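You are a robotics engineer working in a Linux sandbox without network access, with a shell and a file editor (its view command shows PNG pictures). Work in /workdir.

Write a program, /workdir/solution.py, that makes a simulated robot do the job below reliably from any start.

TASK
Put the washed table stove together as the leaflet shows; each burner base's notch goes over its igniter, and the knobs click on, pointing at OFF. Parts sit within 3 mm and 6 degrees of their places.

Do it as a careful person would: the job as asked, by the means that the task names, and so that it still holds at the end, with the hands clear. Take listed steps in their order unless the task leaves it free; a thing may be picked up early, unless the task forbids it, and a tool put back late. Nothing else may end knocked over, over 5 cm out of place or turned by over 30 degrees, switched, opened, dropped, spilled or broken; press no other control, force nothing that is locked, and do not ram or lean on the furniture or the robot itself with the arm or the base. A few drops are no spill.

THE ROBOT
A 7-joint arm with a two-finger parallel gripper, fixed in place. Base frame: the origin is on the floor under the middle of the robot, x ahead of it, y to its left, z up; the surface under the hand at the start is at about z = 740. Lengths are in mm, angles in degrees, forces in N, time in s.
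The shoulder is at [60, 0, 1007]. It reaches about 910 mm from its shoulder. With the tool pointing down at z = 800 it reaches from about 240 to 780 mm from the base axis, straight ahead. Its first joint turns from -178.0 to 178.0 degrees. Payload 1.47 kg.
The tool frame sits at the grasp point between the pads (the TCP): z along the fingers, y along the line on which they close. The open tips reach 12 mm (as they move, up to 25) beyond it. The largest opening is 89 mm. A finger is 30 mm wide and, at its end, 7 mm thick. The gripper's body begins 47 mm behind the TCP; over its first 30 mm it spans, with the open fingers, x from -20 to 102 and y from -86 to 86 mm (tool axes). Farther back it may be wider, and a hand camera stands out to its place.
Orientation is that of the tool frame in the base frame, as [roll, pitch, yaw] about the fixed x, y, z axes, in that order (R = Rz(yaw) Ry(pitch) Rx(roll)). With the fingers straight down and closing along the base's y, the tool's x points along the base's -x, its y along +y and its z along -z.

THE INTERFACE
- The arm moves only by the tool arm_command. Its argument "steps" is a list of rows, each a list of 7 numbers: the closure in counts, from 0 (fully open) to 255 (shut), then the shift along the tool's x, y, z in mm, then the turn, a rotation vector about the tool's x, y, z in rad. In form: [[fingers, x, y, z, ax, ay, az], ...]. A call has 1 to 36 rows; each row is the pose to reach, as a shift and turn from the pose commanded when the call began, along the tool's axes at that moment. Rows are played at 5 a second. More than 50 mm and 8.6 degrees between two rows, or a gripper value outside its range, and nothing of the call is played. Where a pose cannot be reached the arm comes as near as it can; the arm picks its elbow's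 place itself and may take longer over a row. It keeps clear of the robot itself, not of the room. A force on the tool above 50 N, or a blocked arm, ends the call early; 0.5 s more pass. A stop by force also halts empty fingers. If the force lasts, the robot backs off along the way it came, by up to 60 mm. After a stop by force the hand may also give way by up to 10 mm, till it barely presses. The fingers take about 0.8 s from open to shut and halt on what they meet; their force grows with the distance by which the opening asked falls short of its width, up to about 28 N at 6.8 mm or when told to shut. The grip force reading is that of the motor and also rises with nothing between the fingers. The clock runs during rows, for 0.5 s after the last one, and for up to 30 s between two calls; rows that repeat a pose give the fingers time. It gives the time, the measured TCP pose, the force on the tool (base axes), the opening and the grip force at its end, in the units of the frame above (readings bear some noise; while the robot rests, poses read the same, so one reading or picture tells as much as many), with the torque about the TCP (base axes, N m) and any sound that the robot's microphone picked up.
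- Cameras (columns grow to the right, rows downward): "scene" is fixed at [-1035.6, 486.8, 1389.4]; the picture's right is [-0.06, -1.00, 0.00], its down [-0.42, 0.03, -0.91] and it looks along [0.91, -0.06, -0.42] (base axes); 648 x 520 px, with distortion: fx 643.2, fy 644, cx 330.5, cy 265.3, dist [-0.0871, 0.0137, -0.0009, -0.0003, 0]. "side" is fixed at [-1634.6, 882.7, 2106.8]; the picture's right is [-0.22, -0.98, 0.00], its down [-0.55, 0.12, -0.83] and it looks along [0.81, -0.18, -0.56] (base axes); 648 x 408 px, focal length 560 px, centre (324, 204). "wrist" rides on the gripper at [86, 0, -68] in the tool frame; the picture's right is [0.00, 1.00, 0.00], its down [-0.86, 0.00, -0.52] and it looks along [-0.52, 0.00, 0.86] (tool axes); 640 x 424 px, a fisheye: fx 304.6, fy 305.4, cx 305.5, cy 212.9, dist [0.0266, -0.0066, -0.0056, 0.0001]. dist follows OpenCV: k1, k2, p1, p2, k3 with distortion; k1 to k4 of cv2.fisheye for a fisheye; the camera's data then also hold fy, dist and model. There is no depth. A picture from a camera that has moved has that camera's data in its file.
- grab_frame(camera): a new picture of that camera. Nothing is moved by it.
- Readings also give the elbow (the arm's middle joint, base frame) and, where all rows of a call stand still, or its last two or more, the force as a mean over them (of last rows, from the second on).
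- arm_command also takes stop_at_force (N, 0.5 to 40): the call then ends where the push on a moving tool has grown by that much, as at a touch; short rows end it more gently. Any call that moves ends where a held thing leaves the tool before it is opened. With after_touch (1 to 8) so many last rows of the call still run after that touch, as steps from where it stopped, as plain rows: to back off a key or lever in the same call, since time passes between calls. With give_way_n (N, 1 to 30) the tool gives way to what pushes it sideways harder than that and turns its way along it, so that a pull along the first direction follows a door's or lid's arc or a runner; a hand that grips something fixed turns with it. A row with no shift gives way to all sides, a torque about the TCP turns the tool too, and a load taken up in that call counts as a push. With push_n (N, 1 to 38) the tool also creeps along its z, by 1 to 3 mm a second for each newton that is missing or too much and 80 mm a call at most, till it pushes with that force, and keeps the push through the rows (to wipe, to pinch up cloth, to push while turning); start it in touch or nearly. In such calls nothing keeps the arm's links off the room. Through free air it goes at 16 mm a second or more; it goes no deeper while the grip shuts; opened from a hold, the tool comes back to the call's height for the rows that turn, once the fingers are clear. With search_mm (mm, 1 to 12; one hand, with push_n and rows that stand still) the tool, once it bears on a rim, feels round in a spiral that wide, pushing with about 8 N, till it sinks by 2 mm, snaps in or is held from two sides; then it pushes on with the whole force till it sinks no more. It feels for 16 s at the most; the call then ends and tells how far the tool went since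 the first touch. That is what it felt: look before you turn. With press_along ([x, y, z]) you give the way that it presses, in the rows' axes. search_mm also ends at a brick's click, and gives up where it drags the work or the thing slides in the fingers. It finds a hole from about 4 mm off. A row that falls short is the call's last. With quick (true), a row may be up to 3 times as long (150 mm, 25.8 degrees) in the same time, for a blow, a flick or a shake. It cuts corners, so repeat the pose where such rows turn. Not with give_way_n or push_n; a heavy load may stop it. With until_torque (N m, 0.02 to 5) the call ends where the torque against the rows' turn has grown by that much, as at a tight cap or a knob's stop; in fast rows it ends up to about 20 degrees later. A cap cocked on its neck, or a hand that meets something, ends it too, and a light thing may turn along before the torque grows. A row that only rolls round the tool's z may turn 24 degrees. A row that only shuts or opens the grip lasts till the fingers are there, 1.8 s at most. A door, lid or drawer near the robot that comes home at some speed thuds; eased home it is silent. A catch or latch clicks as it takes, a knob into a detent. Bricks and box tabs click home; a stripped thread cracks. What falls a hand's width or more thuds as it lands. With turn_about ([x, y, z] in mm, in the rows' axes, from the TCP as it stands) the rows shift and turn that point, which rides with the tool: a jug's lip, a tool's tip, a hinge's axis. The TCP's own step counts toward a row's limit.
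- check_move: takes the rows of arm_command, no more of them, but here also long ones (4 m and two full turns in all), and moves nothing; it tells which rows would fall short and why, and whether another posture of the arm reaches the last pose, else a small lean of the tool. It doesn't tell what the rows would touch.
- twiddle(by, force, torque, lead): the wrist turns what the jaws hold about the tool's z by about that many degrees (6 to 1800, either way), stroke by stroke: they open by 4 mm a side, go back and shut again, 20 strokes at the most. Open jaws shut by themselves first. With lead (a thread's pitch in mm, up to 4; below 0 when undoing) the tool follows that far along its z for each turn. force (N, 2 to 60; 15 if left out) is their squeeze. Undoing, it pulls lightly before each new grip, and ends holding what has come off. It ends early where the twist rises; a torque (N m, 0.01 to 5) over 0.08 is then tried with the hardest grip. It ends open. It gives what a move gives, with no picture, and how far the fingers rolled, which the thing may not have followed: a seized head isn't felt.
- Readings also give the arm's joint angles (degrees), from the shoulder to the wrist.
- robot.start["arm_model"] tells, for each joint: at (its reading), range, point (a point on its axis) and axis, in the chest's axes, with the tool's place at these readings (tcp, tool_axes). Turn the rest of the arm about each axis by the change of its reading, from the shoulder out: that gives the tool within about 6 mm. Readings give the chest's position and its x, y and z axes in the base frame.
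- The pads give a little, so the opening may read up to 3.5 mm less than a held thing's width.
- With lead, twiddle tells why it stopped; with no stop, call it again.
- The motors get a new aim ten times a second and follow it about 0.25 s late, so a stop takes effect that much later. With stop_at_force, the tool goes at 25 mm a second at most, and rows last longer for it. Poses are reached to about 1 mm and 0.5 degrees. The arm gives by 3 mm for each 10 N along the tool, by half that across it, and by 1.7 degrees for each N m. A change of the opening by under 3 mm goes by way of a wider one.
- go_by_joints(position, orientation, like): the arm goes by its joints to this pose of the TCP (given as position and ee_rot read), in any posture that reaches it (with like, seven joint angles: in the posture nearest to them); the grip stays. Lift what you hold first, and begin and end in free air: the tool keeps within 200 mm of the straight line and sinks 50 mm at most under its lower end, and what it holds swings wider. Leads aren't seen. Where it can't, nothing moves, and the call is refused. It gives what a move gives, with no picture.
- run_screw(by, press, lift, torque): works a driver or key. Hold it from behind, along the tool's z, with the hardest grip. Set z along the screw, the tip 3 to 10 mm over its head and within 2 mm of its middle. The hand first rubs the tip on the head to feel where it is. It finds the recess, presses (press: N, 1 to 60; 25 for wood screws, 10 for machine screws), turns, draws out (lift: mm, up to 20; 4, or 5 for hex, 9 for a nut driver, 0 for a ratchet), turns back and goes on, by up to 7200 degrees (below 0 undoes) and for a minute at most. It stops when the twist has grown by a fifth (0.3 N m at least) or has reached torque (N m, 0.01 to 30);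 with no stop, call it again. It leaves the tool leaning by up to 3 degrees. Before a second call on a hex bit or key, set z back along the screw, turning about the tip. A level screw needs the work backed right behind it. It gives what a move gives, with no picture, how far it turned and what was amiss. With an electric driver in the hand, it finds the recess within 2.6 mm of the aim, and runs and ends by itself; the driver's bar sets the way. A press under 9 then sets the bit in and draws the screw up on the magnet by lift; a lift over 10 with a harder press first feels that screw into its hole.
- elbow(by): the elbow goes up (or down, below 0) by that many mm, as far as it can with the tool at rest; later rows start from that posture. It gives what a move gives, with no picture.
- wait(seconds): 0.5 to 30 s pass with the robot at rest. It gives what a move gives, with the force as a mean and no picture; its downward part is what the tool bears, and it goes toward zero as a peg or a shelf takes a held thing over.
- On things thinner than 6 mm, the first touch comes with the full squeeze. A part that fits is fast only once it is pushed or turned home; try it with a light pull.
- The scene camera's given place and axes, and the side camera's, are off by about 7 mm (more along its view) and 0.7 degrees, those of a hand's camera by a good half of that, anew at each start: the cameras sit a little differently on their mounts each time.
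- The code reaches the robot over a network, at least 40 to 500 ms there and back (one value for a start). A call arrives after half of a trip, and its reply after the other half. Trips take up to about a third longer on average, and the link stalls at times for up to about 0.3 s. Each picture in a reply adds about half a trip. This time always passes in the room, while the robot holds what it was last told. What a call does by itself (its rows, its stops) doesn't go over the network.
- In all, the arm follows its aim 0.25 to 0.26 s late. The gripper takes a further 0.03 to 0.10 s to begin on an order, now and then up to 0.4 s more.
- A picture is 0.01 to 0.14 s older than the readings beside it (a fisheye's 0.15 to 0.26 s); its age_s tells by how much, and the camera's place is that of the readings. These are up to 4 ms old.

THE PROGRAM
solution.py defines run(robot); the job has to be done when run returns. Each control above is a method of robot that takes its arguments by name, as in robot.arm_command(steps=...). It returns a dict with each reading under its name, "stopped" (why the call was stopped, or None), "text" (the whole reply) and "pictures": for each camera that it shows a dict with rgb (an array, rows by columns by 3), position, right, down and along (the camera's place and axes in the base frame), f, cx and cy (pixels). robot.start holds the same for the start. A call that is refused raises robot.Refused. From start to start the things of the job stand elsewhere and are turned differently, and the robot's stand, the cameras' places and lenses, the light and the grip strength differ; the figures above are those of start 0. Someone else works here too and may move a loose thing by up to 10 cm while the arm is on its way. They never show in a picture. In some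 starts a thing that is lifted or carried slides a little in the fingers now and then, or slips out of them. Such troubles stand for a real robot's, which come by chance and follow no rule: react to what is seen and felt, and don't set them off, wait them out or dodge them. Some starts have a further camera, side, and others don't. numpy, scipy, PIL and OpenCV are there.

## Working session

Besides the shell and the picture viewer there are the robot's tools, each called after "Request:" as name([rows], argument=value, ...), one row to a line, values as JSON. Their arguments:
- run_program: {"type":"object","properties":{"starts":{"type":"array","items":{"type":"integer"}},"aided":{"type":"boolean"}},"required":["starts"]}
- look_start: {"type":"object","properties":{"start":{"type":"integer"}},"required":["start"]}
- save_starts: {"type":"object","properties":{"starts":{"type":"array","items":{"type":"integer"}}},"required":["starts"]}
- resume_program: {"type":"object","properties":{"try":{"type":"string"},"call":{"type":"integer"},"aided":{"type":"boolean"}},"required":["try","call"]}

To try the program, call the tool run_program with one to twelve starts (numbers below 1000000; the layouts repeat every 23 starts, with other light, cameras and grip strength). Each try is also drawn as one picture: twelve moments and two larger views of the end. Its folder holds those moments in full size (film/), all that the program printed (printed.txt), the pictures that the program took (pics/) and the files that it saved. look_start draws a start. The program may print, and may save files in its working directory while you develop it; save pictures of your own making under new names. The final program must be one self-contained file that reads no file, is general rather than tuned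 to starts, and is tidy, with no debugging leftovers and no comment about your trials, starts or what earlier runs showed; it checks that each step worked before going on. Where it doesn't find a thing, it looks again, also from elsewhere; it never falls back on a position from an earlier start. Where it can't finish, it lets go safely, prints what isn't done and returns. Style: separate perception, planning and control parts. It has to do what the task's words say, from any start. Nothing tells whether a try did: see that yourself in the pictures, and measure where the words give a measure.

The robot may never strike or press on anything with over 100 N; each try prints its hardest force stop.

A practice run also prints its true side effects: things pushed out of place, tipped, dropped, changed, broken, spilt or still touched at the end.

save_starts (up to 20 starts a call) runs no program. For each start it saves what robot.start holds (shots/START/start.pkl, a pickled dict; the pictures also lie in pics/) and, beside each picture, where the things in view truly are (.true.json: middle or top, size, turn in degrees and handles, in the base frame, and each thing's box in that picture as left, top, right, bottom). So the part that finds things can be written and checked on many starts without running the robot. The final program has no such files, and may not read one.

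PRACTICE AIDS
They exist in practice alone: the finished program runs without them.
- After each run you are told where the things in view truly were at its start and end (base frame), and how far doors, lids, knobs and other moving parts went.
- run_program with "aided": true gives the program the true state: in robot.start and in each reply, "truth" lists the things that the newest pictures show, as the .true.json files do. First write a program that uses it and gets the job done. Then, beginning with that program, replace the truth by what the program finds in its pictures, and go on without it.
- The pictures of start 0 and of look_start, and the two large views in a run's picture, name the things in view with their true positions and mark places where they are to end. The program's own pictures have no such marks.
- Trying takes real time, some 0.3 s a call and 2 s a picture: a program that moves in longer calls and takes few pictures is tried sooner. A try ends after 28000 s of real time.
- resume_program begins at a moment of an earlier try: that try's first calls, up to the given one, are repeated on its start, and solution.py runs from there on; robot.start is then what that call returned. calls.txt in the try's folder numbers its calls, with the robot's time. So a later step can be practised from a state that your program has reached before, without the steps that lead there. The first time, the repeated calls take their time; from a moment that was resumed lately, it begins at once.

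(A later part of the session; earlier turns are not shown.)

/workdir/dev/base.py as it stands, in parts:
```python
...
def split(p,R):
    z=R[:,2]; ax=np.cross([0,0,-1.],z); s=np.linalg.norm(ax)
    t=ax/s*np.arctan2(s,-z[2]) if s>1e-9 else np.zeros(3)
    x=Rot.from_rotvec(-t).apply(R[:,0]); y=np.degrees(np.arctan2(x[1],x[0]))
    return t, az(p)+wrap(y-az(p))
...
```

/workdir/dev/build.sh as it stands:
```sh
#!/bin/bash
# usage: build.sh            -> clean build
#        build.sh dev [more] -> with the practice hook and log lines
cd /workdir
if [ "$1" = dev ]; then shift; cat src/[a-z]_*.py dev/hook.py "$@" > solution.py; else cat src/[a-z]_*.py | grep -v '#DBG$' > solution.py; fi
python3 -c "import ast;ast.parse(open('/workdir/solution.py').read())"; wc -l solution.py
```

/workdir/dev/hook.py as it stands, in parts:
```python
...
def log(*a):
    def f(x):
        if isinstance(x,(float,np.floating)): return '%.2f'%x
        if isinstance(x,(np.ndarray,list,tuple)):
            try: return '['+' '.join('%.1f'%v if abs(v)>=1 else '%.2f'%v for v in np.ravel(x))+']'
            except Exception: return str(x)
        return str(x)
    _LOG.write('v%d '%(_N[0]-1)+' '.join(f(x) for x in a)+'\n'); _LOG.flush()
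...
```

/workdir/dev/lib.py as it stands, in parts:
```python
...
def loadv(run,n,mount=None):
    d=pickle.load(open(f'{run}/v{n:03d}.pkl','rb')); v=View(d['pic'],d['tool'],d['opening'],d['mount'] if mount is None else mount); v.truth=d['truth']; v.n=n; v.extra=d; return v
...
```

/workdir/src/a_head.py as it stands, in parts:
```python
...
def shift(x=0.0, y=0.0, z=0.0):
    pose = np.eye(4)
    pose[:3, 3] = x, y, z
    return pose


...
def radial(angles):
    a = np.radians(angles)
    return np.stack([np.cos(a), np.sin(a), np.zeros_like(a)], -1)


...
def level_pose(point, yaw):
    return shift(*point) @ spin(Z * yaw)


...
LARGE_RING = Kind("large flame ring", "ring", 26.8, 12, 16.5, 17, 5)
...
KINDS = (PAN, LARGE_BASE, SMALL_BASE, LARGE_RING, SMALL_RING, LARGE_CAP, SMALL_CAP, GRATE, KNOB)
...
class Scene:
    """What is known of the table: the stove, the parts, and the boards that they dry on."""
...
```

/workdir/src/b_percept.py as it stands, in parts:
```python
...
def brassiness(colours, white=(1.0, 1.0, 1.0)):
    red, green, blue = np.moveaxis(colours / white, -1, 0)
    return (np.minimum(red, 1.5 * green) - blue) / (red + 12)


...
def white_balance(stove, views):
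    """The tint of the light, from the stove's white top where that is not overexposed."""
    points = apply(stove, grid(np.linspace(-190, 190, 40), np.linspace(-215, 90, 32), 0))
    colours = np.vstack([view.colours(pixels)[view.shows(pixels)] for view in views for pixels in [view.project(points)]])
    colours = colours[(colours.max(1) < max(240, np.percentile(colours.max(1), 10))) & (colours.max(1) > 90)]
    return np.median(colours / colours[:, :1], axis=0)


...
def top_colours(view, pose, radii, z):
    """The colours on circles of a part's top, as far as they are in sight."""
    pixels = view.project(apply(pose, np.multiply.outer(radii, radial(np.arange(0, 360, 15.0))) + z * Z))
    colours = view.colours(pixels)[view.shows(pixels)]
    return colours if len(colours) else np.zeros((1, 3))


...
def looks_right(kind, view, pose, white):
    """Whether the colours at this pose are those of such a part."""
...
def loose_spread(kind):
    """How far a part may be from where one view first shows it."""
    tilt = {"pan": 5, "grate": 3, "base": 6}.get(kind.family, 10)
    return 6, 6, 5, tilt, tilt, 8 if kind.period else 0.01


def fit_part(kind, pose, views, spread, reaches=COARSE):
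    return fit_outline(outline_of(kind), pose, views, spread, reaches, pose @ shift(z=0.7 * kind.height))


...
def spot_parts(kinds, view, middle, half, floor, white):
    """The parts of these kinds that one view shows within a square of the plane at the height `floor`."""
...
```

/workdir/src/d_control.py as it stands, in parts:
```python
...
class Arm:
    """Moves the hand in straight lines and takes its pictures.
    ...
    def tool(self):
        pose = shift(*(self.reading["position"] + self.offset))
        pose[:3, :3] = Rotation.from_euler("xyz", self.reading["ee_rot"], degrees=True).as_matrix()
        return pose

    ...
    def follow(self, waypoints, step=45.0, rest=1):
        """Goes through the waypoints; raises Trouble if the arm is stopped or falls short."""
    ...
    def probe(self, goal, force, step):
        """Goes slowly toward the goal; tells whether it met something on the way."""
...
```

```bash
cd /workdir; cut -c1-260 runs/013_start0/log.txt; cat dev/lib.py; cat dev/show.py
```

```text
v6 stove [308.6 479.1 805.8] 45.09 0.93
v7  elbow -42.50
v11 parts 12 []
v11 == drip pan 0 87.90
v12  first err(-1.7 -0.5 -0.1 y0 t1.3/0) 0.99
v13  second err(-1.4 -0.4 -0.1 y-0 t0.0/0) 0.96 1.00 z 8.02 cost 0.00 10 wind 0.02
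v13  shut 5.00 [-0.18 0.42 -1.2] [0.03 -0.09 -0.12]
v14  closed rel(0.56 0.44 -0.24 | -0.2 0.1 -0.3 s0.84 v0.81)
v15  hover rel(-0.12 0.03 0.26 | 0.3 -0.1 0.1 s0.77 v0.81) 5.00
v15  down [0.01 1.2 -0.21] [-0.20 -0.40 -0.40] {}
v17  check True [0.98 0.26 0.12] 0.46 -0.00 0.83 err(-1.3 -0.8 -0.0 y0 t0.5/0)
v17 == drip pan 1 133.30
v18  first err(-0.4 -0.8 0.0 y0 t1.4/0) 1.00
v19  second err(-0.8 -0.8 -0.2 y-0 t0.0/0) 0.98 1.00 z 8.01 cost 0.00 10 wind 0.96
v19  shut 5.40 [-0.83 1.2 0.57] [0.12 -0.02 0.04]
v20  closed rel(-0.61 1.22 0.08 | 0.1 0.2 -0.3 s0.97 v0.80)
v21  hover rel(0.11 -0.03 0.17 | -0.1 0.0 0.1 s0.88 v0.80) 5.40
v21  down [-0.71 0.09 -0.12] [-0.40 0.80 -0.30] {}
v23  check True [-0.53 0.01 -0.16] 0.11 0.00 0.92 err(-1.4 -0.5 -0.3 y-0 t0.1/0)
v23 == large burner base 0 172.90
v24  first err(-1.4 -1.0 0.1 y0 t0.8/0) 1.00
v25  second err(-1.3 -1.1 0.3 y0 t0.0/0) 0.96 1.00 z 7.99 cost 0.13 14 wind -9.60
v25  shut 56.80 [-0.45 -0.19 -0.66] [-0.16 0.11 0.10]
v26  closed rel(0.33 -0.08 -0.02 | 0.1 0.4 0.3 s0.88 v0.79)
v27  hover rel(-0.09 0.06 -0.03 | -0.1 0.0 -0.2 s0.82 v0.79) 56.80
v27  down [0.45 -0.49 0.03] [-0.60 -0.70 0.80] {}
v29  check True [0.28 -0.23 -0.42] 0.16 0.35 0.89 err(-0.2 0.2 -1.1 y0 t0.2/0)
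v29 == small burner base 1 214.90
v30  first err(-1.1 -0.5 0.0 y-0 t0.4/0) 1.00
v31  second err(-1.2 -0.6 0.3 y-0 t0.0/0) 0.95 1.00 z 7.99 cost 0.93 14 wind 65.66
v31  shut 44.70 [-0.15 0.03 -0.37] [0.05 -0.02 0.11]
v32  closed rel(-0.24 0.21 -0.04 | -0.1 0.3 0.1 s0.84 v0.80)
v33  hover rel(-0.53 -0.20 0.29 | -0.3 -0.3 1.8 s0.78 v0.81) 44.70
v33  down [0.43 0.29 -0.30] [0.50 0.30 0.10] {}
v35  check True [0.02 0.08 -0.13] 0.95 2.00 0.94 err(-1.0 -0.3 -0.8 y0 t1.0/0)
v35 == large flame ring 0 255.60
v36  first err(-1.2 0.1 0.5 y0 t2.8/0) 1.00
v37  second err(-1.2 0.0 -0.2 y0 t0.0/0) 0.99 1.00 z 8.00 cost 0.00 14 wind 26.38
v37  shut 53.40 [1.3 -0.66 -0.41] [-0.23 0.10 1.2]
v38  closed rel(-0.06 -0.68 0.05 | 0.1 -0.3 0.0 s0.99 v0.84)
v39  hover rel(-0.05 0.11 0.07 | 0.0 0.2 -0.0 s0.81 v0.85) 53.40
v39  down [0.41 0.36 4.6] [0.40 -0.30 0.60] {}
v39  feel  [-0.25 -0.22 7.0]
v39  felt [-0.23 -2.1 -1.7] {}
v41  check True [-1.7 1.1 -0.06] 0.13 -0.00 0.92 err(-1.8 -0.1 -0.2 y0 t0.1/0)
v41 == small flame ring 1 311.40
v42  first err(-1.2 -0.3 -0.3 y0 t4.1/0) 0.93
v43  second err(-1.0 -0.1 -0.2 y-0 t0.0/0) 0.88 1.00 z -0.01 cost 0.80 14 wind 37.15
v43  shut 40.90 [-0.17 0.03 0.48] [-0.27 0.22 0.07]
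v44  closed rel(0.09 -0.22 0.06 | -0.5 0.3 -0.2 s0.81 v0.83)
v45  hover rel(0.21 0.01 0.06 | 0.3 -0.1 0.1 s0.89 v0.83) 40.90
v45  down [-0.36 0.39 -0.23] [-0.50 -1.0 1.1] {}
v47  check True [0.57 0.58 0.30] 2.26 0.00 0.92 err(-1.2 -0.4 0.1 y-0 t2.3/0)
v47 == large burner cap 0 350.50
v48  first err(-1.7 0.0 -0.5 y0 t1.3/0) 1.00
v49  second err(-1.7 -0.0 -0.2 y0 t0.0/0) 0.89 1.00 z 7.99 cost 0.80 14 wind 0.36
v49  shut 57.90 [0.58 -0.06 0.10] [0.01 -0.21 0.80]
v50  closed rel(0.22 -0.05 -0.03 | 0.3 0.1 0.1 s0.83 v0.75)
v51  hover rel(0.08 0.13 -0.03 | -0.1 -0.3 -0.1 s0.96 v0.75) 57.90
v51  down [-0.31 -0.10 0.02] [-0.60 -0.90 0.80] {}
v52  elbow 44.30
v53  check False [-2.3 1.6 -0.59] 1.09 -0.00 0.89 err(-1.5 -0.2 -0.8 y0 t1.1/0)
v53  elbow 44.90
v54  check False [-2.3 1.5 -0.53] 0.40 -0.00 0.86 err(-1.5 -0.2 -0.7 y0 t0.4/0)
v54 == large burner cap 0 395.90
v55  first err(-1.5 -0.1 -0.8 y0 t3.0/0) 1.00
v56  second err(-1.6 -0.1 -0.6 y-0 t0.4/0) 0.89 1.00 z 88.52 cost 0.00 14 wind -47.24
v56  shut 57.60 [0.35 0.03 -1.2] [0.00 0.08 0.22]
v57  closed rel(-0.27 0.40 -0.23 | -0.1 -0.3 -0.0 s0.94 v0.75)
v58  hover rel(0.40 0.04 -0.53 | -0.0 0.3 -0.0 s0.94 v0.75) 57.60
v58  down [-0.06 0.58 0.31] [0.30 0.10 0.80] {}
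v60  check True [-1.5 1.9 -0.38] 0.31 -0.00 0.89 err(-1.2 -0.4 -0.6 y-0 t0.3/0)
v60 == small burner cap 1 430.90
v61  first err(-1.6 -0.3 -0.3 y-0 t1.4/0) 0.97
v62  second err(-1.6 -0.3 -0.2 y-0 t0.0/0) 0.76 1.00 z 8.00 cost 0.00 14 wind -61.22
v62  shut 45.50 [0.51 0.01 0.66] [0.08 -0.21 0.17]
v63  closed rel(-0.39 0.50 -0.21 | -0.0 -0.8 0.0 s0.62 v0.69)
v64  hover rel(0.28 -0.01 0.03 | -0.2 0.3 -0.0 s0.98 v0.69) 45.50
v64  down [0.90 0.23 -0.19] [0.60 -0.60 0.10] {}
v66  check True [1.2 1.5 -0.39] 0.43 0.00 0.86 err(-1.2 -0.1 -0.5 y-0 t0.4/0)
v66 == wire grate 0 473.60
v67  first err(-1.2 -0.6 -0.1 y-0 t0.1/0) 0.96
v68  second err(-1.0 -0.7 -0.1 y-0 t0.0/0) 0.96 1.00 z 8.02 cost 0.60 16 wind 0.73
v68  shut 6.60 [-0.14 -0.20 -0.22] [0.29 -0.20 0.51]
v69  closed rel(0.17 -0.77 -0.24 | 0.1 0.1 -0.5 s0.93 v0.65)
v69  elbow 44.90
v70  hover rel(-0.21 -0.08 -0.11 | 0.0 -0.3 -0.1 s0.95 v0.65) 6.60
v70  down [0.51 -1.1 0.19] [-0.30 0.10 -2.6] {}
v72  check True [1.0 0.58 0.23] 0.04 0.14 0.97 err(-1.5 -0.6 0.1 y0 t0.0/0)
v72 == wire grate 1 521.90
v73  first err(-1.5 -0.6 0.1 y-0 t0.0/0) 0.93
v74  second err(-1.6 -0.6 -0.2 y-0 t0.0/0) 0.89 1.00 z 8.01 cost 0.00 16 wind -25.50
v74  shut 6.90 [0.36 -0.55 0.29] [-0.03 -0.28 0.43]
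v75  closed rel(-0.16 -0.69 -0.14 | 0.0 -0.1 -0.3 s0.91 v0.61)
v76  hover rel(0.10 0.04 -0.20 | -0.1 -0.0 -0.0 s0.97 v0.61) 6.90
v76  down [1.3 0.99 0.25] [-0.70 0.30 -2.1] {}
v78  check True [-0.89 1.0 0.21] 0.03 -0.09 0.95 err(-1.4 -1.0 0.1 y-0 t0.0/0)
v78 == gas knob 0 566.10
v78  elbow 50.40
v79  first err(-0.7 -0.7 0.5 y-0 t0.2/0) 1.00
v79  elbow 69.30
v80  second err(-0.6 -0.8 -0.2 y-1 t0.0/0) 0.95 1.00 z 0.00 cost 2.50 14 wind 130.77
v80  shut 36.70 [-0.27 0.44 0.51] [0.14 -0.01 -0.04]
v81  closed rel(-0.45 0.47 0.09 | -0.2 -0.4 0.8 s0.92 v0.86)
v82  hover rel(-0.02 0.28 0.23 | -0.4 0.3 -0.8 s0.96 v0.86) 36.70
v82  down [-0.27 0.42 -0.22] [-0.60 2.1 -4.4] {'heard': 'snap'}
v82  pull True -0.22 [0.90 0.40 -1.5] {}
v84  check True [-0.12 0.20 -0.04] 0.45 0.48 1.00 err(-1.7 -0.6 -0.2 y-0 t0.5/0)
v84 == gas knob 1 624.40
v84  elbow -82.40
v85  first err(-0.8 -0.0 1.4 y-0 t0.6/0) 1.00
v86  second err(-1.0 -0.0 -0.1 y0 t0.0/0) 0.95 1.00 z 8.01 cost 0.00 14 wind -17.33
v86  shut 12.00 [-0.69 -0.79 -1.3] [-0.15 0.07 0.04]
v87  closed rel(-0.58 -0.90 0.10 | -0.1 -0.4 -0.2 s0.91 v0.68)
v88  hover rel(-0.17 -0.03 -0.02 | -0.0 -0.9 0.0 s0.96 v0.69) 12.00
v88  down [0.67 -0.40 10.0] [-0.50 0.00 0.90] {}
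v88  feel ard: snap | stopped in row 3: it sank and bears again, or is held from two sides; the commanded pose is now the measured one [-0.52 -1.1 7.7]
v88  felt [-1.1 0.18 -0.32] {'heard': 'snap'}
v88  pull True -0.32 [0.00 0.40 -0.40] {}
v89  elbow 44.40
v90  check True [-0.49 0.41 -0.12] 0.14 0.09 0.99 err(-1.4 -0.1 -0.3 y0 t0.1/0)
import sys,os; sys.path.insert(0,'/workdir'); os.environ['OMP_NUM_THREADS']='1'
import glob,pickle,time,importlib.util
_src=''.join(l for f in sorted(glob.glob('/workdir/src/[a-z]_*.py')) for l in open(f) if not l.rstrip().endswith('#DBG'))
open('/tmp/sol_lib.py','w').write(_src) if not os.path.exists('/tmp/sol_lib.py') or open('/tmp/sol_lib.py').read()!=_src else None
sys.path.insert(0,'/tmp')
from sol_lib import *
np.set_printoptions(suppress=True,linewidth=200,precision=2)
def loadv(run,n,mount=None):
    d=pickle.load(open(f'{run}/v{n:03d}.pkl','rb')); v=View(d['pic'],d['tool'],d['opening'],d['mount'] if mount is None else mount); v.truth=d['truth']; v.n=n; v.extra=d; return v
def loadrun(run):
    c=pickle.load(open(run+'/cal.pkl','rb')); V=[loadv(run,n,c['mount']) for n in c['n']]
    T={}
    for v in V:
        for t in v.truth or []: T[(t['name'],tuple(t['centre']))]=t
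    return c['stove'],V,list(T.values())
def tile(ims,cols,out):
    h=max(i.shape[0] for i in ims); w=max(i.shape[1] for i in ims)
    ims=[np.pad(np.clip(i,0,255).astype(np.uint8),((0,h-i.shape[0]),(0,w-i.shape[1]),(0,0))) for i in ims]
    while len(ims)%cols: ims.append(ims[0]*0)
    cv2.imwrite(out,np.vstack([np.hstack(ims[i:i+cols]) for i in range(0,len(ims),cols)])[...,::-1])
KN={k.name:k for k in KINDS}
def overlay(v,kind,pose,size=420,margin=1.25,dots=True):
    S=placed(outline_of(kind)(apply(inverse(pose),v.eye)),pose); px=v.project(S[:,:3])
    c=(px.min(0)+px.max(0))/2; h=max((px.max(0)-px.min(0)).max()/2*margin,30); k=size/2/h
    M=np.array([[k,0,size/2-k*c[0]],[0,k,size/2-k*c[1]]]); im=cv2.warpAffine(v.image,M,(size,size),flags=cv2.INTER_CUBIC).clip(0,255).astype(np.uint8)
    off,_,seen,found=match_edges(v,S,1.5)
    if dots:
      for p,s,f,o in zip(px@M[:,:2].T+M[:,2],seen,found,off):
        cv2.circle(im,tuple(np.round(p*16).astype(int)),20,(0,0,255) if not s else (0,255,0) if f and abs(o)<1 else (255,0,0),-1,cv2.LINE_AA,4)
    cv2.putText(im,str(v.n),(4,16),0,0.55,(255,0,255),2); return im
# show.py RUN n1 n2 ... : whole views; with -f : last fit on each view as overlay
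from lib import *
a=sys.argv[1:]; f='-f' in a; a=[x for x in a if x!='-f']; run=glob.glob('/workdir/runs/'+a[0]+'*')[0]; ims=[]
F=pickle.load(open(run+'/fits.pkl','rb')) if f else []
for n in map(int,a[1:]):
    v=loadv(run,n); c=[x for x in F if n in x[2]]
    if f and c: ims.append(overlay(v,KN[c[-1][1]],c[-1][4]))
    else:
        im=v.image.astype(np.uint8).copy(); cv2.putText(im,str(n),(4,16),0,0.55,(255,0,255),2); ims.append(cv2.resize(im,(420,278),interpolation=cv2.INTER_AREA) if f else im)
tile(ims,min(len(ims),3 if f else 2),'/workdir/pics/show.png')
```

```bash
cd /workdir; cut -c1-220 runs/013_start5/log.txt | head -110; echo; cut -c1-220 runs/013_start20/log.txt | head -70
```

```text
v6 stove [381.0 409.4 805.9] 45.05 0.92
v6  elbow -46.70
v11 parts 12 []
v11 == drip pan 0 80.80
v12  first err(0.3 1.0 -0.0 y0 t0.9/0) 0.98
v13  second err(0.4 1.1 -0.0 y0 t0.0/0) 0.94 1.00 z 8.01 cost 0.00 10 wind -2.18
v13  shut 4.30 [-0.23 -2.5 -0.33] [-0.01 0.00 0.51]
v14  closed rel(0.31 -2.30 -0.03 | 0.0 0.1 0.1 s0.93 v0.79)
v15  hover rel(0.01 -0.02 0.23 | -0.2 -0.0 0.0 s0.78 v0.79) 4.30
v15  down [-0.51 0.13 -0.10] [0.90 -1.5 0.60] {}
v17  check True [-0.17 0.76 0.13] 0.10 0.00 0.82 err(1.0 0.1 0.1 y0 t0.1/0)
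v17 == drip pan 1 121.90
v18  first err(0.2 0.1 -0.2 y0 t1.3/0) 1.00
v19  second err(0.2 0.3 -0.1 y-0 t0.0/0) 0.94 1.00 z 7.99 cost 0.00 10 wind -1.05
v19  shut 4.70 [-0.24 0.08 0.85] [0.11 -0.07 0.03]
v20  closed rel(0.66 0.32 0.14 | -0.0 0.2 0.3 s0.94 v0.79)
v21  hover rel(0.13 -0.02 0.29 | -0.5 -0.1 0.1 s0.82 v0.79) 4.70
v21  down [0.47 0.83 0.34] [-0.60 -0.30 0.60] {}
v23  check True [0.42 0.51 -0.16] 0.32 -0.00 0.82 err(0.3 0.8 -0.2 y-0 t0.3/0)
v23 == large burner base 0 154.80
v24  first err(0.2 0.9 0.9 y0 t0.8/0) 1.00
v24  elbow 41.20
v25  second err(0.3 0.8 0.4 y0 t0.0/0) 0.90 1.00 z 8.00 cost 0.13 14 wind 9.42
v25  shut 56.60 [-0.15 -0.56 0.35] [-0.12 -0.18 0.16]
v26  closed rel(-0.04 -0.37 0.02 | 0.2 0.2 0.3 s0.91 v0.81)
v27  hover rel(0.15 0.01 0.13 | -0.0 0.4 0.0 s0.81 v0.80) 56.60
v27  down [-0.01 -0.34 0.05] [0.80 0.20 0.40] {}
v29  check True [-0.16 -0.11 -0.22] 0.14 0.29 0.64 err(0.6 0.8 -0.8 y0 t0.1/0)
v29 == small burner base 1 193.70
v30  first err(0.3 0.9 0.6 y1 t0.5/0) 1.00
v31  second err(0.4 1.0 0.4 y1 t0.0/0) 0.92 1.00 z 8.00 cost 0.12 14 wind 107.53
v31  shut 44.80 [-0.04 1.0 -0.29] [-0.47 0.07 2.1]
v32  closed rel(-0.23 0.78 -0.11 | 0.1 0.2 0.5 s0.83 v0.79)
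v33  hover rel(0.07 0.01 -0.28 | -0.1 0.6 0.6 s0.65 v0.80) 44.80
v33  down [-0.47 -0.25 0.72] [-0.60 -1.1 0.20] {}
v35  check True [-0.26 -0.29 -0.03] 0.31 0.40 0.77 err(0.2 0.6 -0.6 y-1 t0.3/0)
v35 == large flame ring 0 230.80
v36  gone err(0.9 -0.8 -3.3 y0 t1.1/0)
v36  elbow 42.60
v37  round []
v37  elbow 48.00
v38  round [('large flame ring', np.float64(0.92), 'err(1.9 0.1 -2.2 y-0 t0.4/0)')]
v39  gone err(1.9 0.1 -2.2 y-0 t0.4/0)
v40  round []
v41  round [('large flame ring', np.float64(0.92), 'err(2.0 0.4 -2.2 y-0 t0.5/0)')]
v42  gone err(2.0 0.4 -2.2 y-0 t0.5/0)
v43  round []
v44  round [('large flame ring', np.float64(0.92), 'err(2.0 0.2 -2.4 y-0 t0.5/0)')]
v45  gone err(2.0 0.2 -2.4 y-0 t0.5/0)
v46  round []
v47  round [('large flame ring', np.float64(0.91), 'err(1.5 0.1 -1.3 y0 t0.2/0)')]
v48  gone err(1.5 0.1 -1.3 y0 t0.2/0)
v49  round []
v50  round [('large flame ring', np.float64(0.9), 'err(1.6 0.2 -1.5 y0 t0.0/0)')]
v50  TROUBLE it was not found
v50 == large flame ring 0 343.10
v51  gone err(1.6 0.2 -1.5 y0 t0.0/0)
v52  round []
v53  round [('large flame ring', np.float64(0.92), 'err(1.6 0.2 -1.8 y0 t0.5/0)')]
v54  gone err(1.6 0.2 -1.8 y0 t0.5/0)
v55  round []
v56  round [('large flame ring', np.float64(0.92), 'err(1.9 0.3 -2.1 y-0 t0.3/0)')]
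v56  elbow -46.10
v57  gone err(1.9 0.3 -2.1 y-0 t0.3/0)
v58  round []
v59  round [('large flame ring', np.float64(0.9), 'err(1.2 0.1 -1.3 y-0 t0.4/0)')]
v60  gone err(1.2 0.1 -1.3 y-0 t0.4/0)
v61  round []
v62  round [('large flame ring', np.float64(0.91), 'err(1.3 0.3 -1.4 y-0 t0.2/0)')]
v63  gone err(1.3 0.3 -1.4 y-0 t0.2/0)
v64  round []
v65  round [('large flame ring', np.float64(0.9), 'err(1.6 0.3 -1.7 y-0 t0.4/0)')]
v65  TROUBLE it was not found
v65 == large flame ring 0 460.00
v66  gone err(1.6 0.3 -1.7 y-0 t0.4/0)
v67  round []
v68  round [('large flame ring', np.float64(0.92), 'err(1.3 0.4 -1.4 y-0 t0.3/0)')]
v68  elbow -42.50
v69  gone err(1.3 0.4 -1.4 y-0 t0.3/0)
v70  round []
v71  round [('large flame ring', np.float64(0.91), 'err(1.4 -0.0 -1.4 y-0 t0.4/0)')]
v72  gone err(1.4 -0.0 -1.4 y-0 t0.4/0)
v73  round []
v74  round [('large flame ring', np.float64(0.9), 'err(1.5 0.4 -1.4 y-0 t0.1/0)')]
v75  gone err(1.5 0.4 -1.4 y-0 t0.1/0)
v76  round []
v77  round [('large flame ring', np.float64(0.91), 'err(1.8 0.3 -2.0 y-0 t0.3/0)')]
v77  elbow -47.90
v78  gone err(1.8 0.3 -2.0 y-0 t0.3/0)
v79  round []
v80  round [('large flame ring', np.float64(0.91), 'err(1.7 0.4 -1.7 y-0 t0.4/0)')]
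v80  TROUBLE it was not found
v80 == large flame ring 0 573.00
v81  gone err(1.7 0.4 -1.7 y-0 t0.4/0)
v82  round []
v83  round [('large flame ring', np.float64(0.91), 'err(1.7 0.4 -1.9 y-0 t0.1/0)')]
v84  gone err(1.7 0.4 -1.9 y-0 t0.1/0)
v85  round []
v86  round [('large flame ring', np.float64(0.92), 'err(1.9 0.2 -2.3 y-0 t0.4/0)')]
v86  elbow -44.00
v87  gone err(1.9 0.2 -2.3 y-0 t0.4/0)
v88  round []
v89  round [('large flame ring', np.float64(0.91), 'err(1.8 0.2 -2.2 y-0 t0.7/0)')]
v90  gone err(1.8 0.2 -2.2 y-0 t0.7/0)
v91  round []
v92  round [('large flame ring', np.float64(0.93), 'err(1.2 0.3 -1.2 y0 t0.3/0)')]
v92  elbow -45.10
v93  gone err(1.2 0.3 -1.2 y0 t0.3/0)
v94  round []
v95  round [('large flame ring', np.float64(0.91), 'err(1.4 0.2 -1.9 y-0 t0.3/0)')]

v6 stove [416.9 374.5 806.4] 45.15 0.89
v11 parts 12 []
v11 == drip pan 0 75.90
v12  first err(1.3 0.5 0.1 y0 t1.0/0) 0.99
v13  second err(1.4 0.8 0.4 y-0 t0.0/0) 0.92 1.00 z 7.99 cost 0.00 10 wind -0.45
v13  shut 3.60 [0.19 -0.73 0.11] [0.02 -0.10 0.29]
v14  closed rel(0.77 -0.77 -0.06 | -0.2 0.2 -0.4 s0.88 v0.79)
v15  hover rel(-0.01 -0.01 0.54 | 0.1 -0.0 0.0 s0.70 v0.79) 3.60
v15  down [0.96 0.43 -0.11] [-0.60 0.20 0.90] {}
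v17  check True [0.60 -0.94 -0.41] 0.30 -0.00 0.71 err(1.5 1.4 0.0 y-0 t0.3/0)
v17 == drip pan 1 115.30
v18  first err(1.4 1.6 0.6 y0 t7.9/7) 1.00
v19  second err(1.2 1.5 0.6 y-0 t7.5/7) 0.89 1.00 z 7.27 cost 0.00 10 wind -1.25
v19  shut 5.90 [0.09 0.25 0.62] [0.12 -0.11 -0.09]
v20  closed rel(0.10 0.43 0.26 | -0.2 0.2 0.0 s0.91 v0.81)
v21  hover rel(0.06 0.04 0.17 | -0.4 -0.2 0.1 s0.86 v0.81) 5.90
v21  down [0.22 -1.4 0.32] [-1.2 -1.0 0.40] {}
v23  check True [-0.06 -0.85 -0.42] 0.39 -0.00 0.73 err(0.9 0.7 -0.0 y0 t0.4/0)
v23 == large burner base 0 146.40
v24  first err(2.0 0.5 0.9 y0 t0.5/0) 1.00
v25  second err(1.9 0.4 0.9 y0 t0.0/0) 0.95 1.00 z 8.00 cost 0.00 14 wind -122.86
v25  shut 57.60 [-0.43 0.16 0.31] [0.02 0.17 0.08]
v26  closed rel(0.28 -0.26 -0.20 | 0.0 0.2 0.0 s0.94 v0.81)
v27  hover rel(-1.05 0.17 1.14 | 0.1 -0.3 -6.5 s0.65 v0.83) 57.60
v27  down [-1.0 -0.20 13.5] [-1.7 -0.20 -0.60] {}
v27  feel opped in row 3: it sank and bears again, or is held from two sides; the commanded pose is now the measured one [-0.61 -1.3 4.4]
v27  felt [0.37 0.86 -2.0] {}
v29  check True [0.42 0.56 -1.2] 0.20 -1.21 0.59 err(1.5 0.9 -1.2 y-0 t0.2/0)
v29 == small burner base 1 183.40
v30  first err(1.9 1.1 0.7 y0 t1.2/0) 1.00
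v31  second err(1.7 1.0 0.9 y0 t0.0/0) 0.92 1.00 z 8.00 cost 0.00 14 wind -31.47
v31  shut 45.60 [0.94 0.77 -0.22] [-0.08 -0.12 0.06]
v32  closed rel(0.49 0.65 -0.01 | 0.0 0.1 0.4 s0.79 v0.79)
v33  hover rel(0.43 0.10 -0.31 | -0.1 0.8 1.4 s0.69 v0.80) 45.60
v33  down [-0.28 0.23 0.39] [-0.50 0.40 0.70] {}
v35  check True [0.17 0.13 -0.37] 0.92 1.39 0.77 err(1.2 1.0 -0.5 y1 t0.9/0)
v35 == large flame ring 0 218.10
v36  gone err(1.4 1.0 -0.2 y0 t0.5/0)
v36  elbow 65.40
v37  round []
v37  elbow 61.70
v38  round [('large flame ring', np.float64(0.89), 'err(1.9 0.7 -1.3 y-0 t0.7/0)')]
v39  round [('large flame ring', np.float64(0.87), 'err(0.1 0.6 -0.5 y0 t1.4/0)')]
v69  elbow 43.90
v71  elbow 40.80
v74  elbow 41.50
v83  TROUBLE it was not found
v83 == large flame ring 0 622.90
v91  elbow 56.60
v92  elbow 42.00
v128  elbow 41.40
v134  elbow 44.70
v149  TROUBLE it was not found
v149 == large flame ring 0 1144.30
v156  elbow 43.40
v178  elbow 40.30
v215  TROUBLE it was not found
v215 == large flame ring 0 1627.70
v222  elbow 43.00
v245  elbow 58.60
v246  elbow 43.70
v267  elbow 47.10
v269  elbow 43.40
v272  elbow 43.30
v281  TROUBLE it was not found
v281 == large flame ring 0 2086.80
v288  elbow 41.80
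v311  elbow 51.50
v313  elbow 48.60
v316  elbow 48.30
```

```bash
cd /workdir; grep -E "down|feel|felt|pull|check|TROUBLE|lost|gone|==" runs/013_start2/log.txt | cut -c1-220; grep search_mm runs/013_start0/texts.txt | cut -c1-900
```

```text
v11 == drip pan 0 81.50
v15  down [0.17 0.92 -0.22] [-0.70 0.80 0.10] {}
v17  check True [0.66 0.10 0.16] 0.14 0.00 0.90 err(-0.1 -1.6 0.1 y0 t0.1/0)
v17 == drip pan 1 122.30
v21  down [-0.45 -0.52 0.03] [0.70 -0.40 0.30] {}
v23  check True [-0.40 -0.14 -0.15] 0.23 0.00 0.89 err(0.5 -1.4 -0.2 y-0 t0.2/0)
v23 == large burner base 0 159.40
v27  down [-0.13 0.77 0.19] [0.90 0.20 0.20] {}
v29  check True [-0.27 0.55 -0.16] 0.38 1.71 0.70 err(-0.0 -1.4 -0.7 y0 t0.4/0)
v29 == small burner base 1 196.50
v33  down [-0.10 0.15 0.81] [0.90 -0.40 0.70] {}
v35  check True [0.39 -0.34 0.09] 0.53 0.47 0.88 err(0.1 -1.0 -0.5 y0 t0.5/0)
v35 == large flame ring 0 236.00
v39  down [-0.41 0.90 0.08] [-0.20 -1.0 0.20] {}
v41  check True [0.98 0.36 0.01] 0.22 -0.00 0.94 err(-0.1 -1.2 -0.1 y-0 t0.2/0)
v41 == small flame ring 1 268.40
v45  down [0.91 -0.24 5.1] [0.10 -0.40 1.0] {}
v45  feel .0]] [0.91 -0.49 7.2]
v45  felt [-1.4 3.4 -1.1] {}
v47  check True [-1.1 -1.3 0.18] 0.44 -0.00 0.91 err(-0.2 -1.7 0.1 y0 t0.4/0)
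v47 == large burner cap 0 336.70
v52  down [0.14 -0.09 3.9] [-0.30 1.4 0.40] {}
v52  feel .0]] [0.69 0.09 7.0]
v52  felt [1.9 -2.6 1.3] {}
v54  check False [0.38 -2.5 -0.40] 0.37 -0.00 0.89 err(0.4 -1.7 -0.5 y-0 t0.4/0)
v55  check False [0.42 -2.5 -0.37] 0.39 0.00 0.89 err(0.5 -1.7 -0.4 y-0 t0.4/0)
v55 == large burner cap 0 395.60
v59  down [-0.39 0.53 0.17] [0.40 0.20 0.50] {}
v61  check True [1.3 0.79 -0.23] 0.35 -0.00 0.85 err(-0.2 -1.7 -0.3 y0 t0.3/0)
v61 == small burner cap 1 426.30
v65  down [0.87 -0.30 0.16] [-0.50 0.10 0.50] {}
v67  check True [-1.5 -0.46 -0.59] 1.02 0.00 0.88 err(0.0 -1.3 -0.7 y-0 t1.0/0)
v67 == wire grate 0 463.60
v71  down [-0.49 0.68 0.56] [0.10 0.00 -2.5] {}
v73  check True [-0.67 0.80 0.34] 0.10 -0.23 0.98 err(0.5 -1.0 0.3 y0 t0.1/0)
v73 == wire grate 1 498.70
v77  down [-0.84 0.51 0.46] [-1.1 -1.1 -2.5] {}
v79  check True [-1.2 -1.0 0.22] 0.12 0.01 0.96 err(0.6 -1.5 0.1 y-0 t0.1/0)
v79 == gas knob 0 535.30
v83  down [0.78 0.04 0.05] [0.80 1.2 0.50] {}
v83  feel .0]] | heard: snap | stopped in row 3: it sank and bears again, or is held from two sides; the commanded pose is now the measured one [0.13 -2.6 8.2]
v83  felt [1.3 -0.02 -1.3] {'heard': 'snap'}
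v83  pull True -1.25 [1.2 -0.50 0.50] {}
v85  check True [-0.26 -0.14 0.28] 0.09 0.04 0.96 err(0.5 -1.3 0.2 y-0 t0.1/0)
v85 == gas knob 1 582.60
v89  down [-0.13 0.25 9.7] [0.30 -0.50 0.30] {}
v89  feel ard: snap | stopped in row 3: it sank and bears again, or is held from two sides; the commanded pose is now the measured one [-0.14 -2.1 7.5]
v89  felt [0.17 -0.22 0.14] {'heard': 'snap'}
v89  pull True 0.14 [-0.80 0.40 -0.70] {}
v91  check True [-0.44 -0.06 0.14] 0.52 0.29 0.99 err(-0.4 -1.1 0.1 y-0 t0.5/0)
v39 rows 3 {'push_n': 9, 'search_mm': 3.5, 'press_along': [-0.0052359638314195805, 0.0017453044413689247, 0.9999847691815926]} | time_s: 303.8 | position: [238.7, 548.6, 845.5] | ee_rot: [179.9, -0.4, 65.8] | wrist_force: [1.5, 1.6, 5.3] | mean force: [-0.25, -0.22, 7.04] | torque: [-0.05, 0.04, 0.0] | grip_width: 53.0 | grasp_force: 26.0 | joint angles: [46.0, 31.2, 30.6, 100.1, -19.3, 53.5, 18.6] | the tool went since the first touch: [-2.4, -1.6, -1.5]
v88 rows 3 {'push_n': 18, 'search_mm': 3.5, 'press_along': [-0.022687333572781354, 1.231653667943533e-16, 0.9997426093226983]} | time_s: 663.6 | position: [292.9, 324.4, 845.9] | ee_rot: [179.8, -0.8, 45.1] | wrist_force: [0.2, 0.3, -0.2] | mean force: [-0.52, -1.14, 7.7] | torque: [-0.01, 0.02, -0.03] | grip_width: 12.0 | grasp_force: 27.6 | joint angles: [28.5, -2.9, 25.9, 142.2, 1.5, 39.7, 8.2] | the tool went since the first touch: [-1.3, -0.7, -10.1] | heard: snap | stopped in row 3: it sank and bears again, or is held from two sides; the commanded pose is now the measured one
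```

```bash
cd /workdir/dev; python3 show.py 013_start5 36 37 38 39; cp ../pics/show.png ../pics/show5.png; python3 show.py 013_start20 36 37 38 39; grep -A3 search_mm ../runs/013_start0/texts.txt | head -3 | cut -c1-100; ls ../runs/013_start0 | head -20; grep -n search_mm ../runs/013_start0/calls.txt | cut -c1-400
```

```text
v39 rows 3 {'push_n': 9, 'search_mm': 3.5, 'press_along': [-0.0052359638314195805, 0.001745304441368
v39 rows 3 {} | time_s: 306.5 | position: [238.6, 548.5, 845.5] | ee_rot: [179.9, -0.4, 65.8] | wris
v39 rows 7 {} | time_s: 308.8 | position: [238.5, 547.5, 882.6] | ee_rot: [179.8, 0.0, 65.8] | wrist
calls.txt
film
film.png
fits.pkl
log.txt
pics
printed.txt
solution.py
texts.txt
v000.pkl
v001.pkl
v002.pkl
v003.pkl
v004.pkl
v005.pkl
v006.pkl
v007.pkl
v008.pkl
v009.pkl
v010.pkl
```

View /workdir/pics/show5.png

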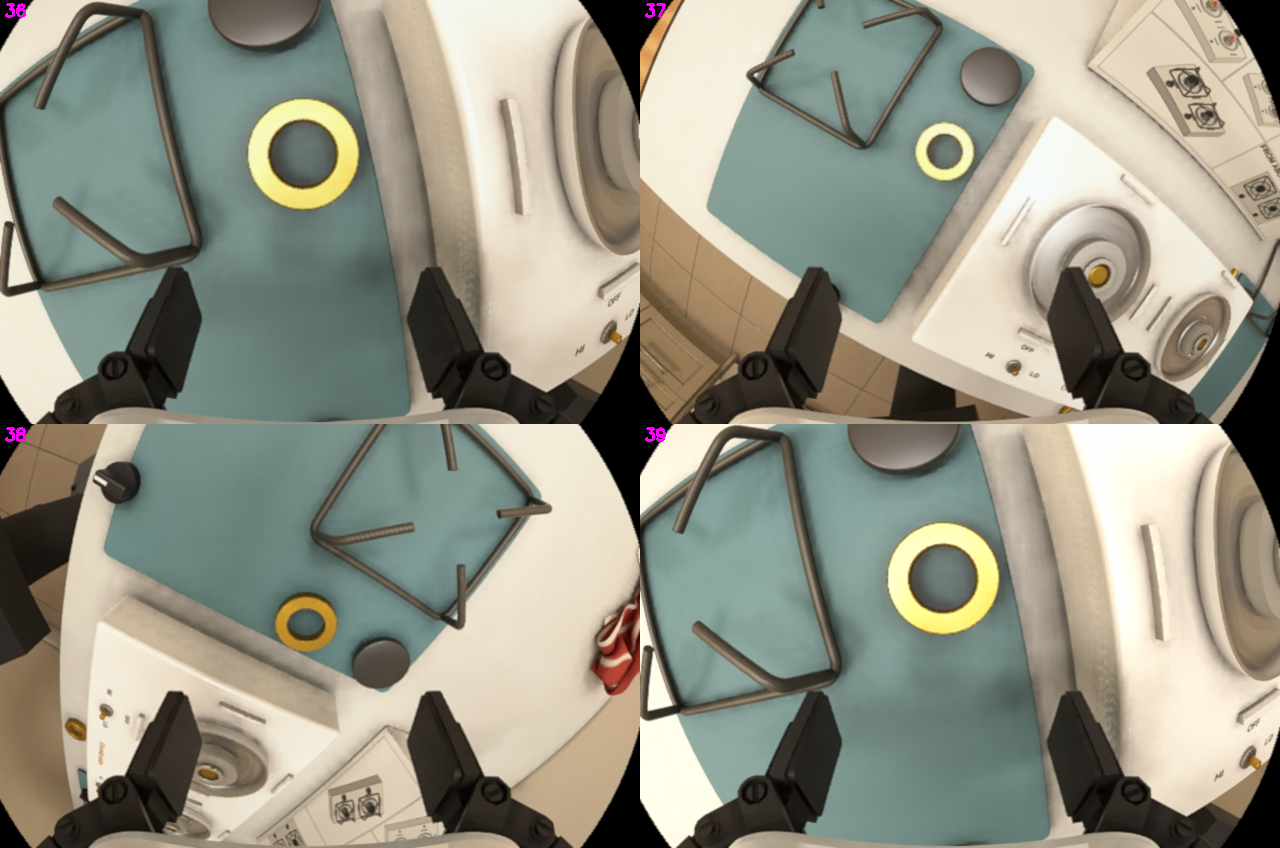

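View /workdir/pics/show.png

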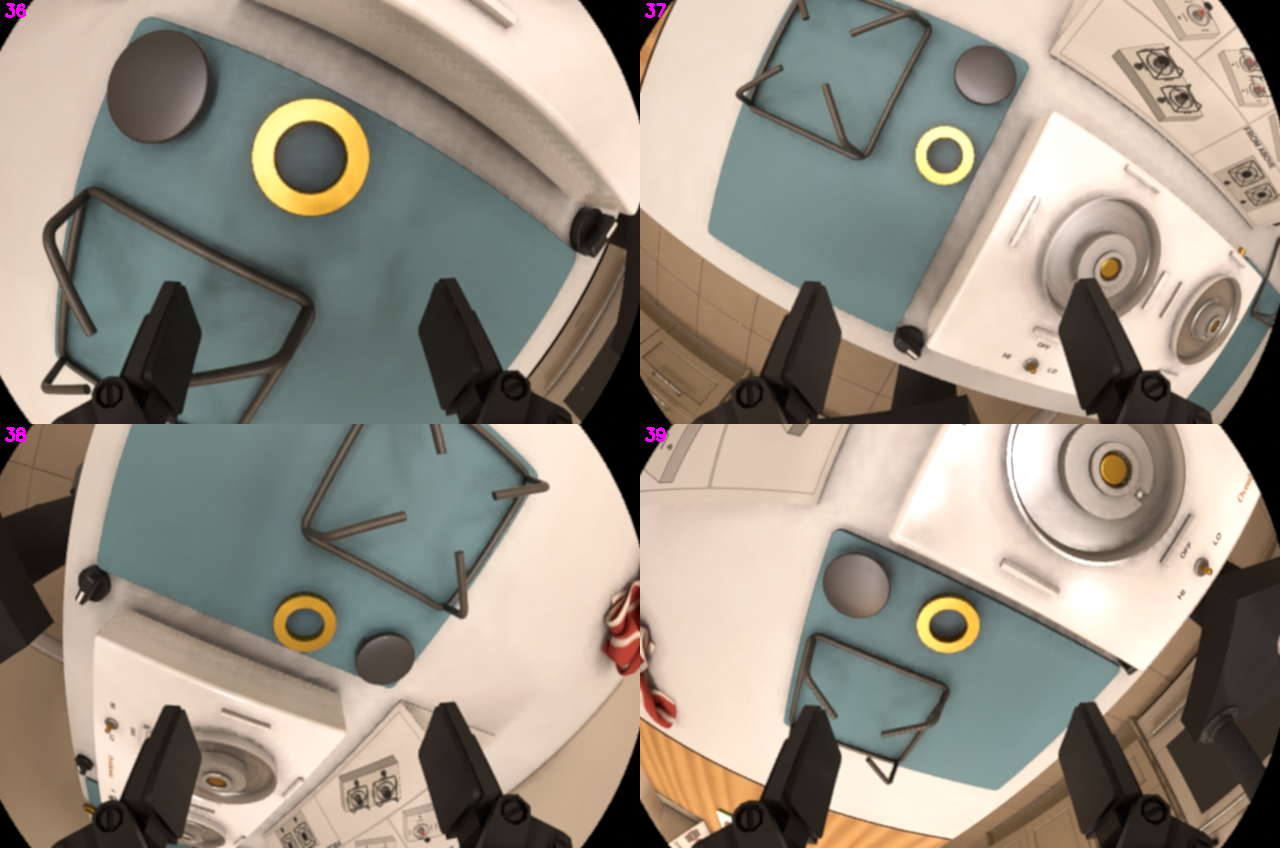

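```bash
cd /workdir/dev; cat >> lib.py <<'EOF'
def scene_of(run):
    l=[x for x in open(run+'/log.txt') if ' stove [' in x][0]; n=int(l.split()[0][1:]); a=l.replace('[',' ').replace(']',' ').split()
    st=level_pose([float(x) for x in a[2:5]],float(a[5])-90)
    return Scene(st,white_balance(st,[loadv(run,k) for k in range(max(1,n-5),n+1)]))
EOF
cat > t11.py <<'EOF'
from lib import *
for run,ns in (('../runs/013_start5',(36,37,38)),('../runs/013_start20',(36,37,38,39))):
    sc=scene_of(run); print(run,sc.white)
    for n in ns:
        v=loadv(run,n); v.scene=sc
        t=[t for t in v.truth if t['name']=='large flame ring'][0]
        pose=shift(*t['centre'])@shift(z=-6)
        f=fit_part(LARGE_RING,pose,[v],loose_spread(LARGE_RING))
        c=top_colours(v,f.pose,(19,24),12)
        print(n,round(f.support,2),round(f.seen,2),np.median(c,0),np.percentile(brassiness(c,sc.white),(10,30,50,90)),looks_right(LARGE_RING,v,f.pose,sc.white))
        print('   ',[(p.kind.name,round(p.support,2)) for p in spot_parts(KINDS,v,t['centre'],60,sc.table+5,sc.white) if np.linalg.norm(p.middle-t['centre'])<20])
EOF
python3 t11.py
```

```text
../runs/013_start5 [1.   0.92 0.82]
36 1.0 1.0 [246.12 245.98 157.1 ] [0.09 0.15 0.21 0.41] False
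    []
37 0.8 1.0 [248.72 249.83 189.35] [0.02 0.04 0.07 0.18] False
    []
38 0.96 1.0 [192.72 144.26  44.98] [0.66 0.67 0.67 0.68] True
    [('large flame ring', np.float64(0.92))]
../runs/013_start20 [1.   0.9  0.82]
36 1.0 1.0 [254.45 226.26 110.3 ] [0.2  0.26 0.45 0.64] False
    []
37 0.83 1.0 [255.   254.72 178.41] [0.07 0.09 0.14 0.26] False
    [('large burner cap', np.float64(0.92))]
38 0.94 1.0 [198.85 143.92  46.58] [0.66 0.66 0.67 0.68] True
    [('large flame ring', np.float64(0.89))]
39 0.91 1.0 [255.   223.08 100.43] [0.37 0.42 0.5  0.62] True
    [('large flame ring', np.float64(0.87))]
```

```bash
cd /workdir; head -3 runs/013_start0/calls.txt | cut -c1-300; awk '{print}' runs/013_start0/calls.txt | sed -n 108,128p | cut -c1-200; grep -B2 -A1 search_mm runs/013_start2/texts.txt | sed 's/torque.*grip_width/gw/; s/grasp_force.*joint angles: \[[^]]*\]//' | cut -c1-520
```

```text
1 3.7 s go_by_joints
2 4.2 s grab_frame
3 7.6 s arm_command
108 282.3 s grab_frame
109 283.8 s arm_command
110 285.8 s arm_command
111 303.8 s arm_command
112 306.5 s arm_command
113 308.8 s arm_command
114 309.2 s grab_frame
115 311.4 s arm_command
116 311.9 s grab_frame
117 317.7 s arm_command
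118 318.2 s grab_frame
119 326.1 s arm_command
120 326.5 s grab_frame
121 328.4 s arm_command
122 331.2 s arm_command
123 333.2 s arm_command
124 333.6 s grab_frame
125 335.4 s arm_command
126 339.1 s arm_command
127 339.5 s grab_frame
128 341.1 s arm_command
v45 rows 2 {} | time_s: 311.1 | position: [364.1, 395.0, 859.6] | ee_rot: [-179.8, 9.5, 48.6] | wrist_force: [-0.6, -0.1, -1.1] | gw: 41.7 | 
v45 rows 10 {'stop_at_force': 4} | time_s: 312.9 | position: [362.8, 395.7, 856.6] | ee_rot: [-179.8, 9.5, 48.6] | wrist_force: [0.1, -0.4, 1.0] | gw: 41.7 |  | stopped in row 5: the force on the tool changed by as much as was asked; the commanded pose now lies on the row's line, as far along as the tool got
v45 rows 3 {'push_n': 9, 'search_mm': 3.5, 'press_along': [0.16504760586067768, 0.0034427792308206195, 0.9862795927478306]} | time_s: 330.6 | position: [362.6, 391.4, 850.4] | ee_rot: [179.9, 9.1, 49.0] | wrist_force: [0.8, 3.9, 6.5] | mean force: [0.91, -0.49, 7.22] | gw: 40.8 |  | the tool went since the first touch: [-0.3, -3.7, -1.1]
v45 rows 3 {} | time_s: 332.5 | position: [362.6, 391.5, 850.5] | ee_rot: [179.8, 9.1, 49.1] | wrist_force: [0.3, -0.4, 0.1] | mean force: [0.35, 0.24, 0.27] | gw: 48.7 | 
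--
v52 rows 2 {} | time_s: 366.9 | position: [226.7, 534.1, 863.8] | ee_rot: [178.8, -5.5, 68.8] | wrist_force: [-0.3, 0.2, -0.7] | gw: 57.5 | 
v52 rows 11 {'stop_at_force': 4} | time_s: 369.3 | position: [227.1, 534.5, 858.2] | ee_rot: [178.7, -5.8, 68.8] | wrist_force: [-0.3, 1.4, 0.4] | gw: 57.5 |  | stopped in row 8: the force on the tool changed by as much as was asked; the commanded pose now lies on the row's line, as far along as the tool got
v52 rows 3 {'push_n': 9, 'search_mm': 3.5, 'press_along': [-0.10105629718294633, -0.022571190506323932, 0.9946246358093084]} | time_s: 386.6 | position: [228.6, 531.7, 855.5] | ee_rot: [178.6, -6.6, 68.3] | wrist_force: [-1.6, 5.8, 6.4] | mean force: [0.69, 0.09, 7.02] | gw: 57.5 |  | the tool went since the first touch: [1.1, -3.5, -1.9]
v52 rows 3 {} | time_s: 388.9 | position: [228.5, 531.7, 855.5] | ee_rot: [178.6, -6.6, 68.3] | wrist_force: [1.6, -0.4, 0.6] | mean force: [-0.22, -0.01, 0.03] | gw: 71.5 | 
--
v83 rows 2 {} | time_s: 563.3 | position: [141.4, 452.2, 859.2] | ee_rot: [-179.9, 0.4, -136.2] | wrist_force: [0.7, 0.7, -0.4] | gw: 12.1 | 
v83 rows 14 {'stop_at_force': 4} | time_s: 566.8 | position: [141.1, 452.8, 846.3] | ee_rot: [179.9, 0.5, -136.3] | wrist_force: [0.8, 1.2, 0.5] | gw: 12.1 |  | stopped in row 14: the force on the tool changed by as much as was asked; the commanded pose now lies on the row's line, as far along as the tool got
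v83 rows 3 {'push_n': 18, 'search_mm': 3.5, 'press_along': [0.008726535498373935, -0.001745261909142134, 0.9999604000354535]} | time_s: 568.8 | position: [141.5, 453.1, 845.0] | ee_rot: [179.9, 0.5, -136.3] | wrist_force: [0.9, -0.1, 1.6] | mean force: [0.13, -2.58, 8.18] | gw: 12.1 |  | the tool went since the first touch: [0.3, 0.1, -0.8] | heard: snap | stopped in row 3: it sank and bears again, or is held from two sides; the commanded pose is now the measured one
v83 rows 9 {'stop_at_force': 3} | time_s: 570.3 | position: [141.5, 453.2, 845.0] | ee_rot: [179.9, 0.5, -136.3] | wrist_force: [1.2, -0.5, 0.5] | gw: 12.1 |  | stopped in row 4: the force on the tool changed by as much as was asked; the commanded pose now lies on the row's line, as far along as the tool got
--
v89 rows 2 {} | time_s: 611.7 | position: [274.7, 310.6, 862.2] | ee_rot: [-179.9, -11.4, 43.9] | wrist_force: [-1.2, -1.0, 0.0] | gw: 12.1 | 
v89 rows 15 {'stop_at_force': 4} | time_s: 613.7 | position: [275.3, 310.7, 857.8] | ee_rot: [-179.9, -11.5, 43.9] | wrist_force: [0.3, -0.5, 0.3] | gw: 12.1 |  | stopped in row 7: the force on the tool changed by as much as was asked; the commanded pose now lies on the row's line, as far along as the tool got
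v89 rows 3 {'push_n': 18, 'search_mm': 3.5, 'press_along': [-0.1993679344171972, 0.0017102903834192579, 0.979923212110533]} | time_s: 616.3 | position: [276.1, 311.0, 848.2] | ee_rot: [179.9, -10.8, 44.0] | wrist_force: [0.2, -0.6, 1.6] | mean force: [-0.14, -2.12, 7.55] | gw: 12.1 |  | the tool went since the first touch: [0.6, 0.0, -9.0] | heard: snap | stopped in row 3: it sank and bears again, or is held from two sides; the commanded pose is now the measured one
v89 rows 9 {'stop_at_force': 3} | time_s: 617.9 | position: [276.1, 311.0, 848.2] | ee_rot: [179.9, -10.8, 44.0] | wrist_force: [-0.8, 0.4, -0.7] | gw: 12.1 |  | stopped in row 5: the force on the tool changed by as much as was asked; the commanded pose now lies on the row's line, as far along as the tool got
```

```bash
cd /workdir; cat > dev/x_ins.py <<'EOF'

def run(robot):
    arm=Arm(robot); arm.counts=255
    start=arm.aim.copy(); z0=start[2,3]-4.6
    def rep(tag):
        print(tag, np.round(arm.tool[:3,3]-start[:3,3]+(0,0,4.6),1), np.round(arm.force,1), arm.opening, (arm.reading['stopped'] or '')[:30])
    def at(x,y,z): return shift(x,y,z-4.6)@start
    arm.probe(at(0,0,-3),10,1.0); rep('first 10N')
    for d in (1.0,1.5,2.0,2.5,3.0):
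        for a in (0,180,90,270):
            x,y,_=radial(a)*d
            arm.follow([at(0,0,9),at(x,y,9)],step=5,rest=1)
            arm.probe(at(x,y,-3),4,1.3); z1=arm.tool[2,3]-z0
            if z1>1.5:
                arm.probe(at(x,y,-4),10,1.0)
            rep('d%.1f a%3d z1 %.1f'%(d,a,z1))
            if arm.tool[2,3]-z0<1.5: arm.follow([at(0,0,0.5)],step=1,rest=1)
    arm.follow([at(0,0,9)],step=5,rest=1); arm.probe(at(0,0,-3),10,1.0); rep('back')
    for a in (0,180,90,270):
        x,y,_=radial(a)*5
        arm.follow([at(0,0,0.7)],step=1,rest=1)
        arm.probe(at(x,y,0.7),3,0.4); rep('side %d'%a)
EOF
dev/build.sh dev dev/x_ins.py
```

```text
1765 solution.py
```

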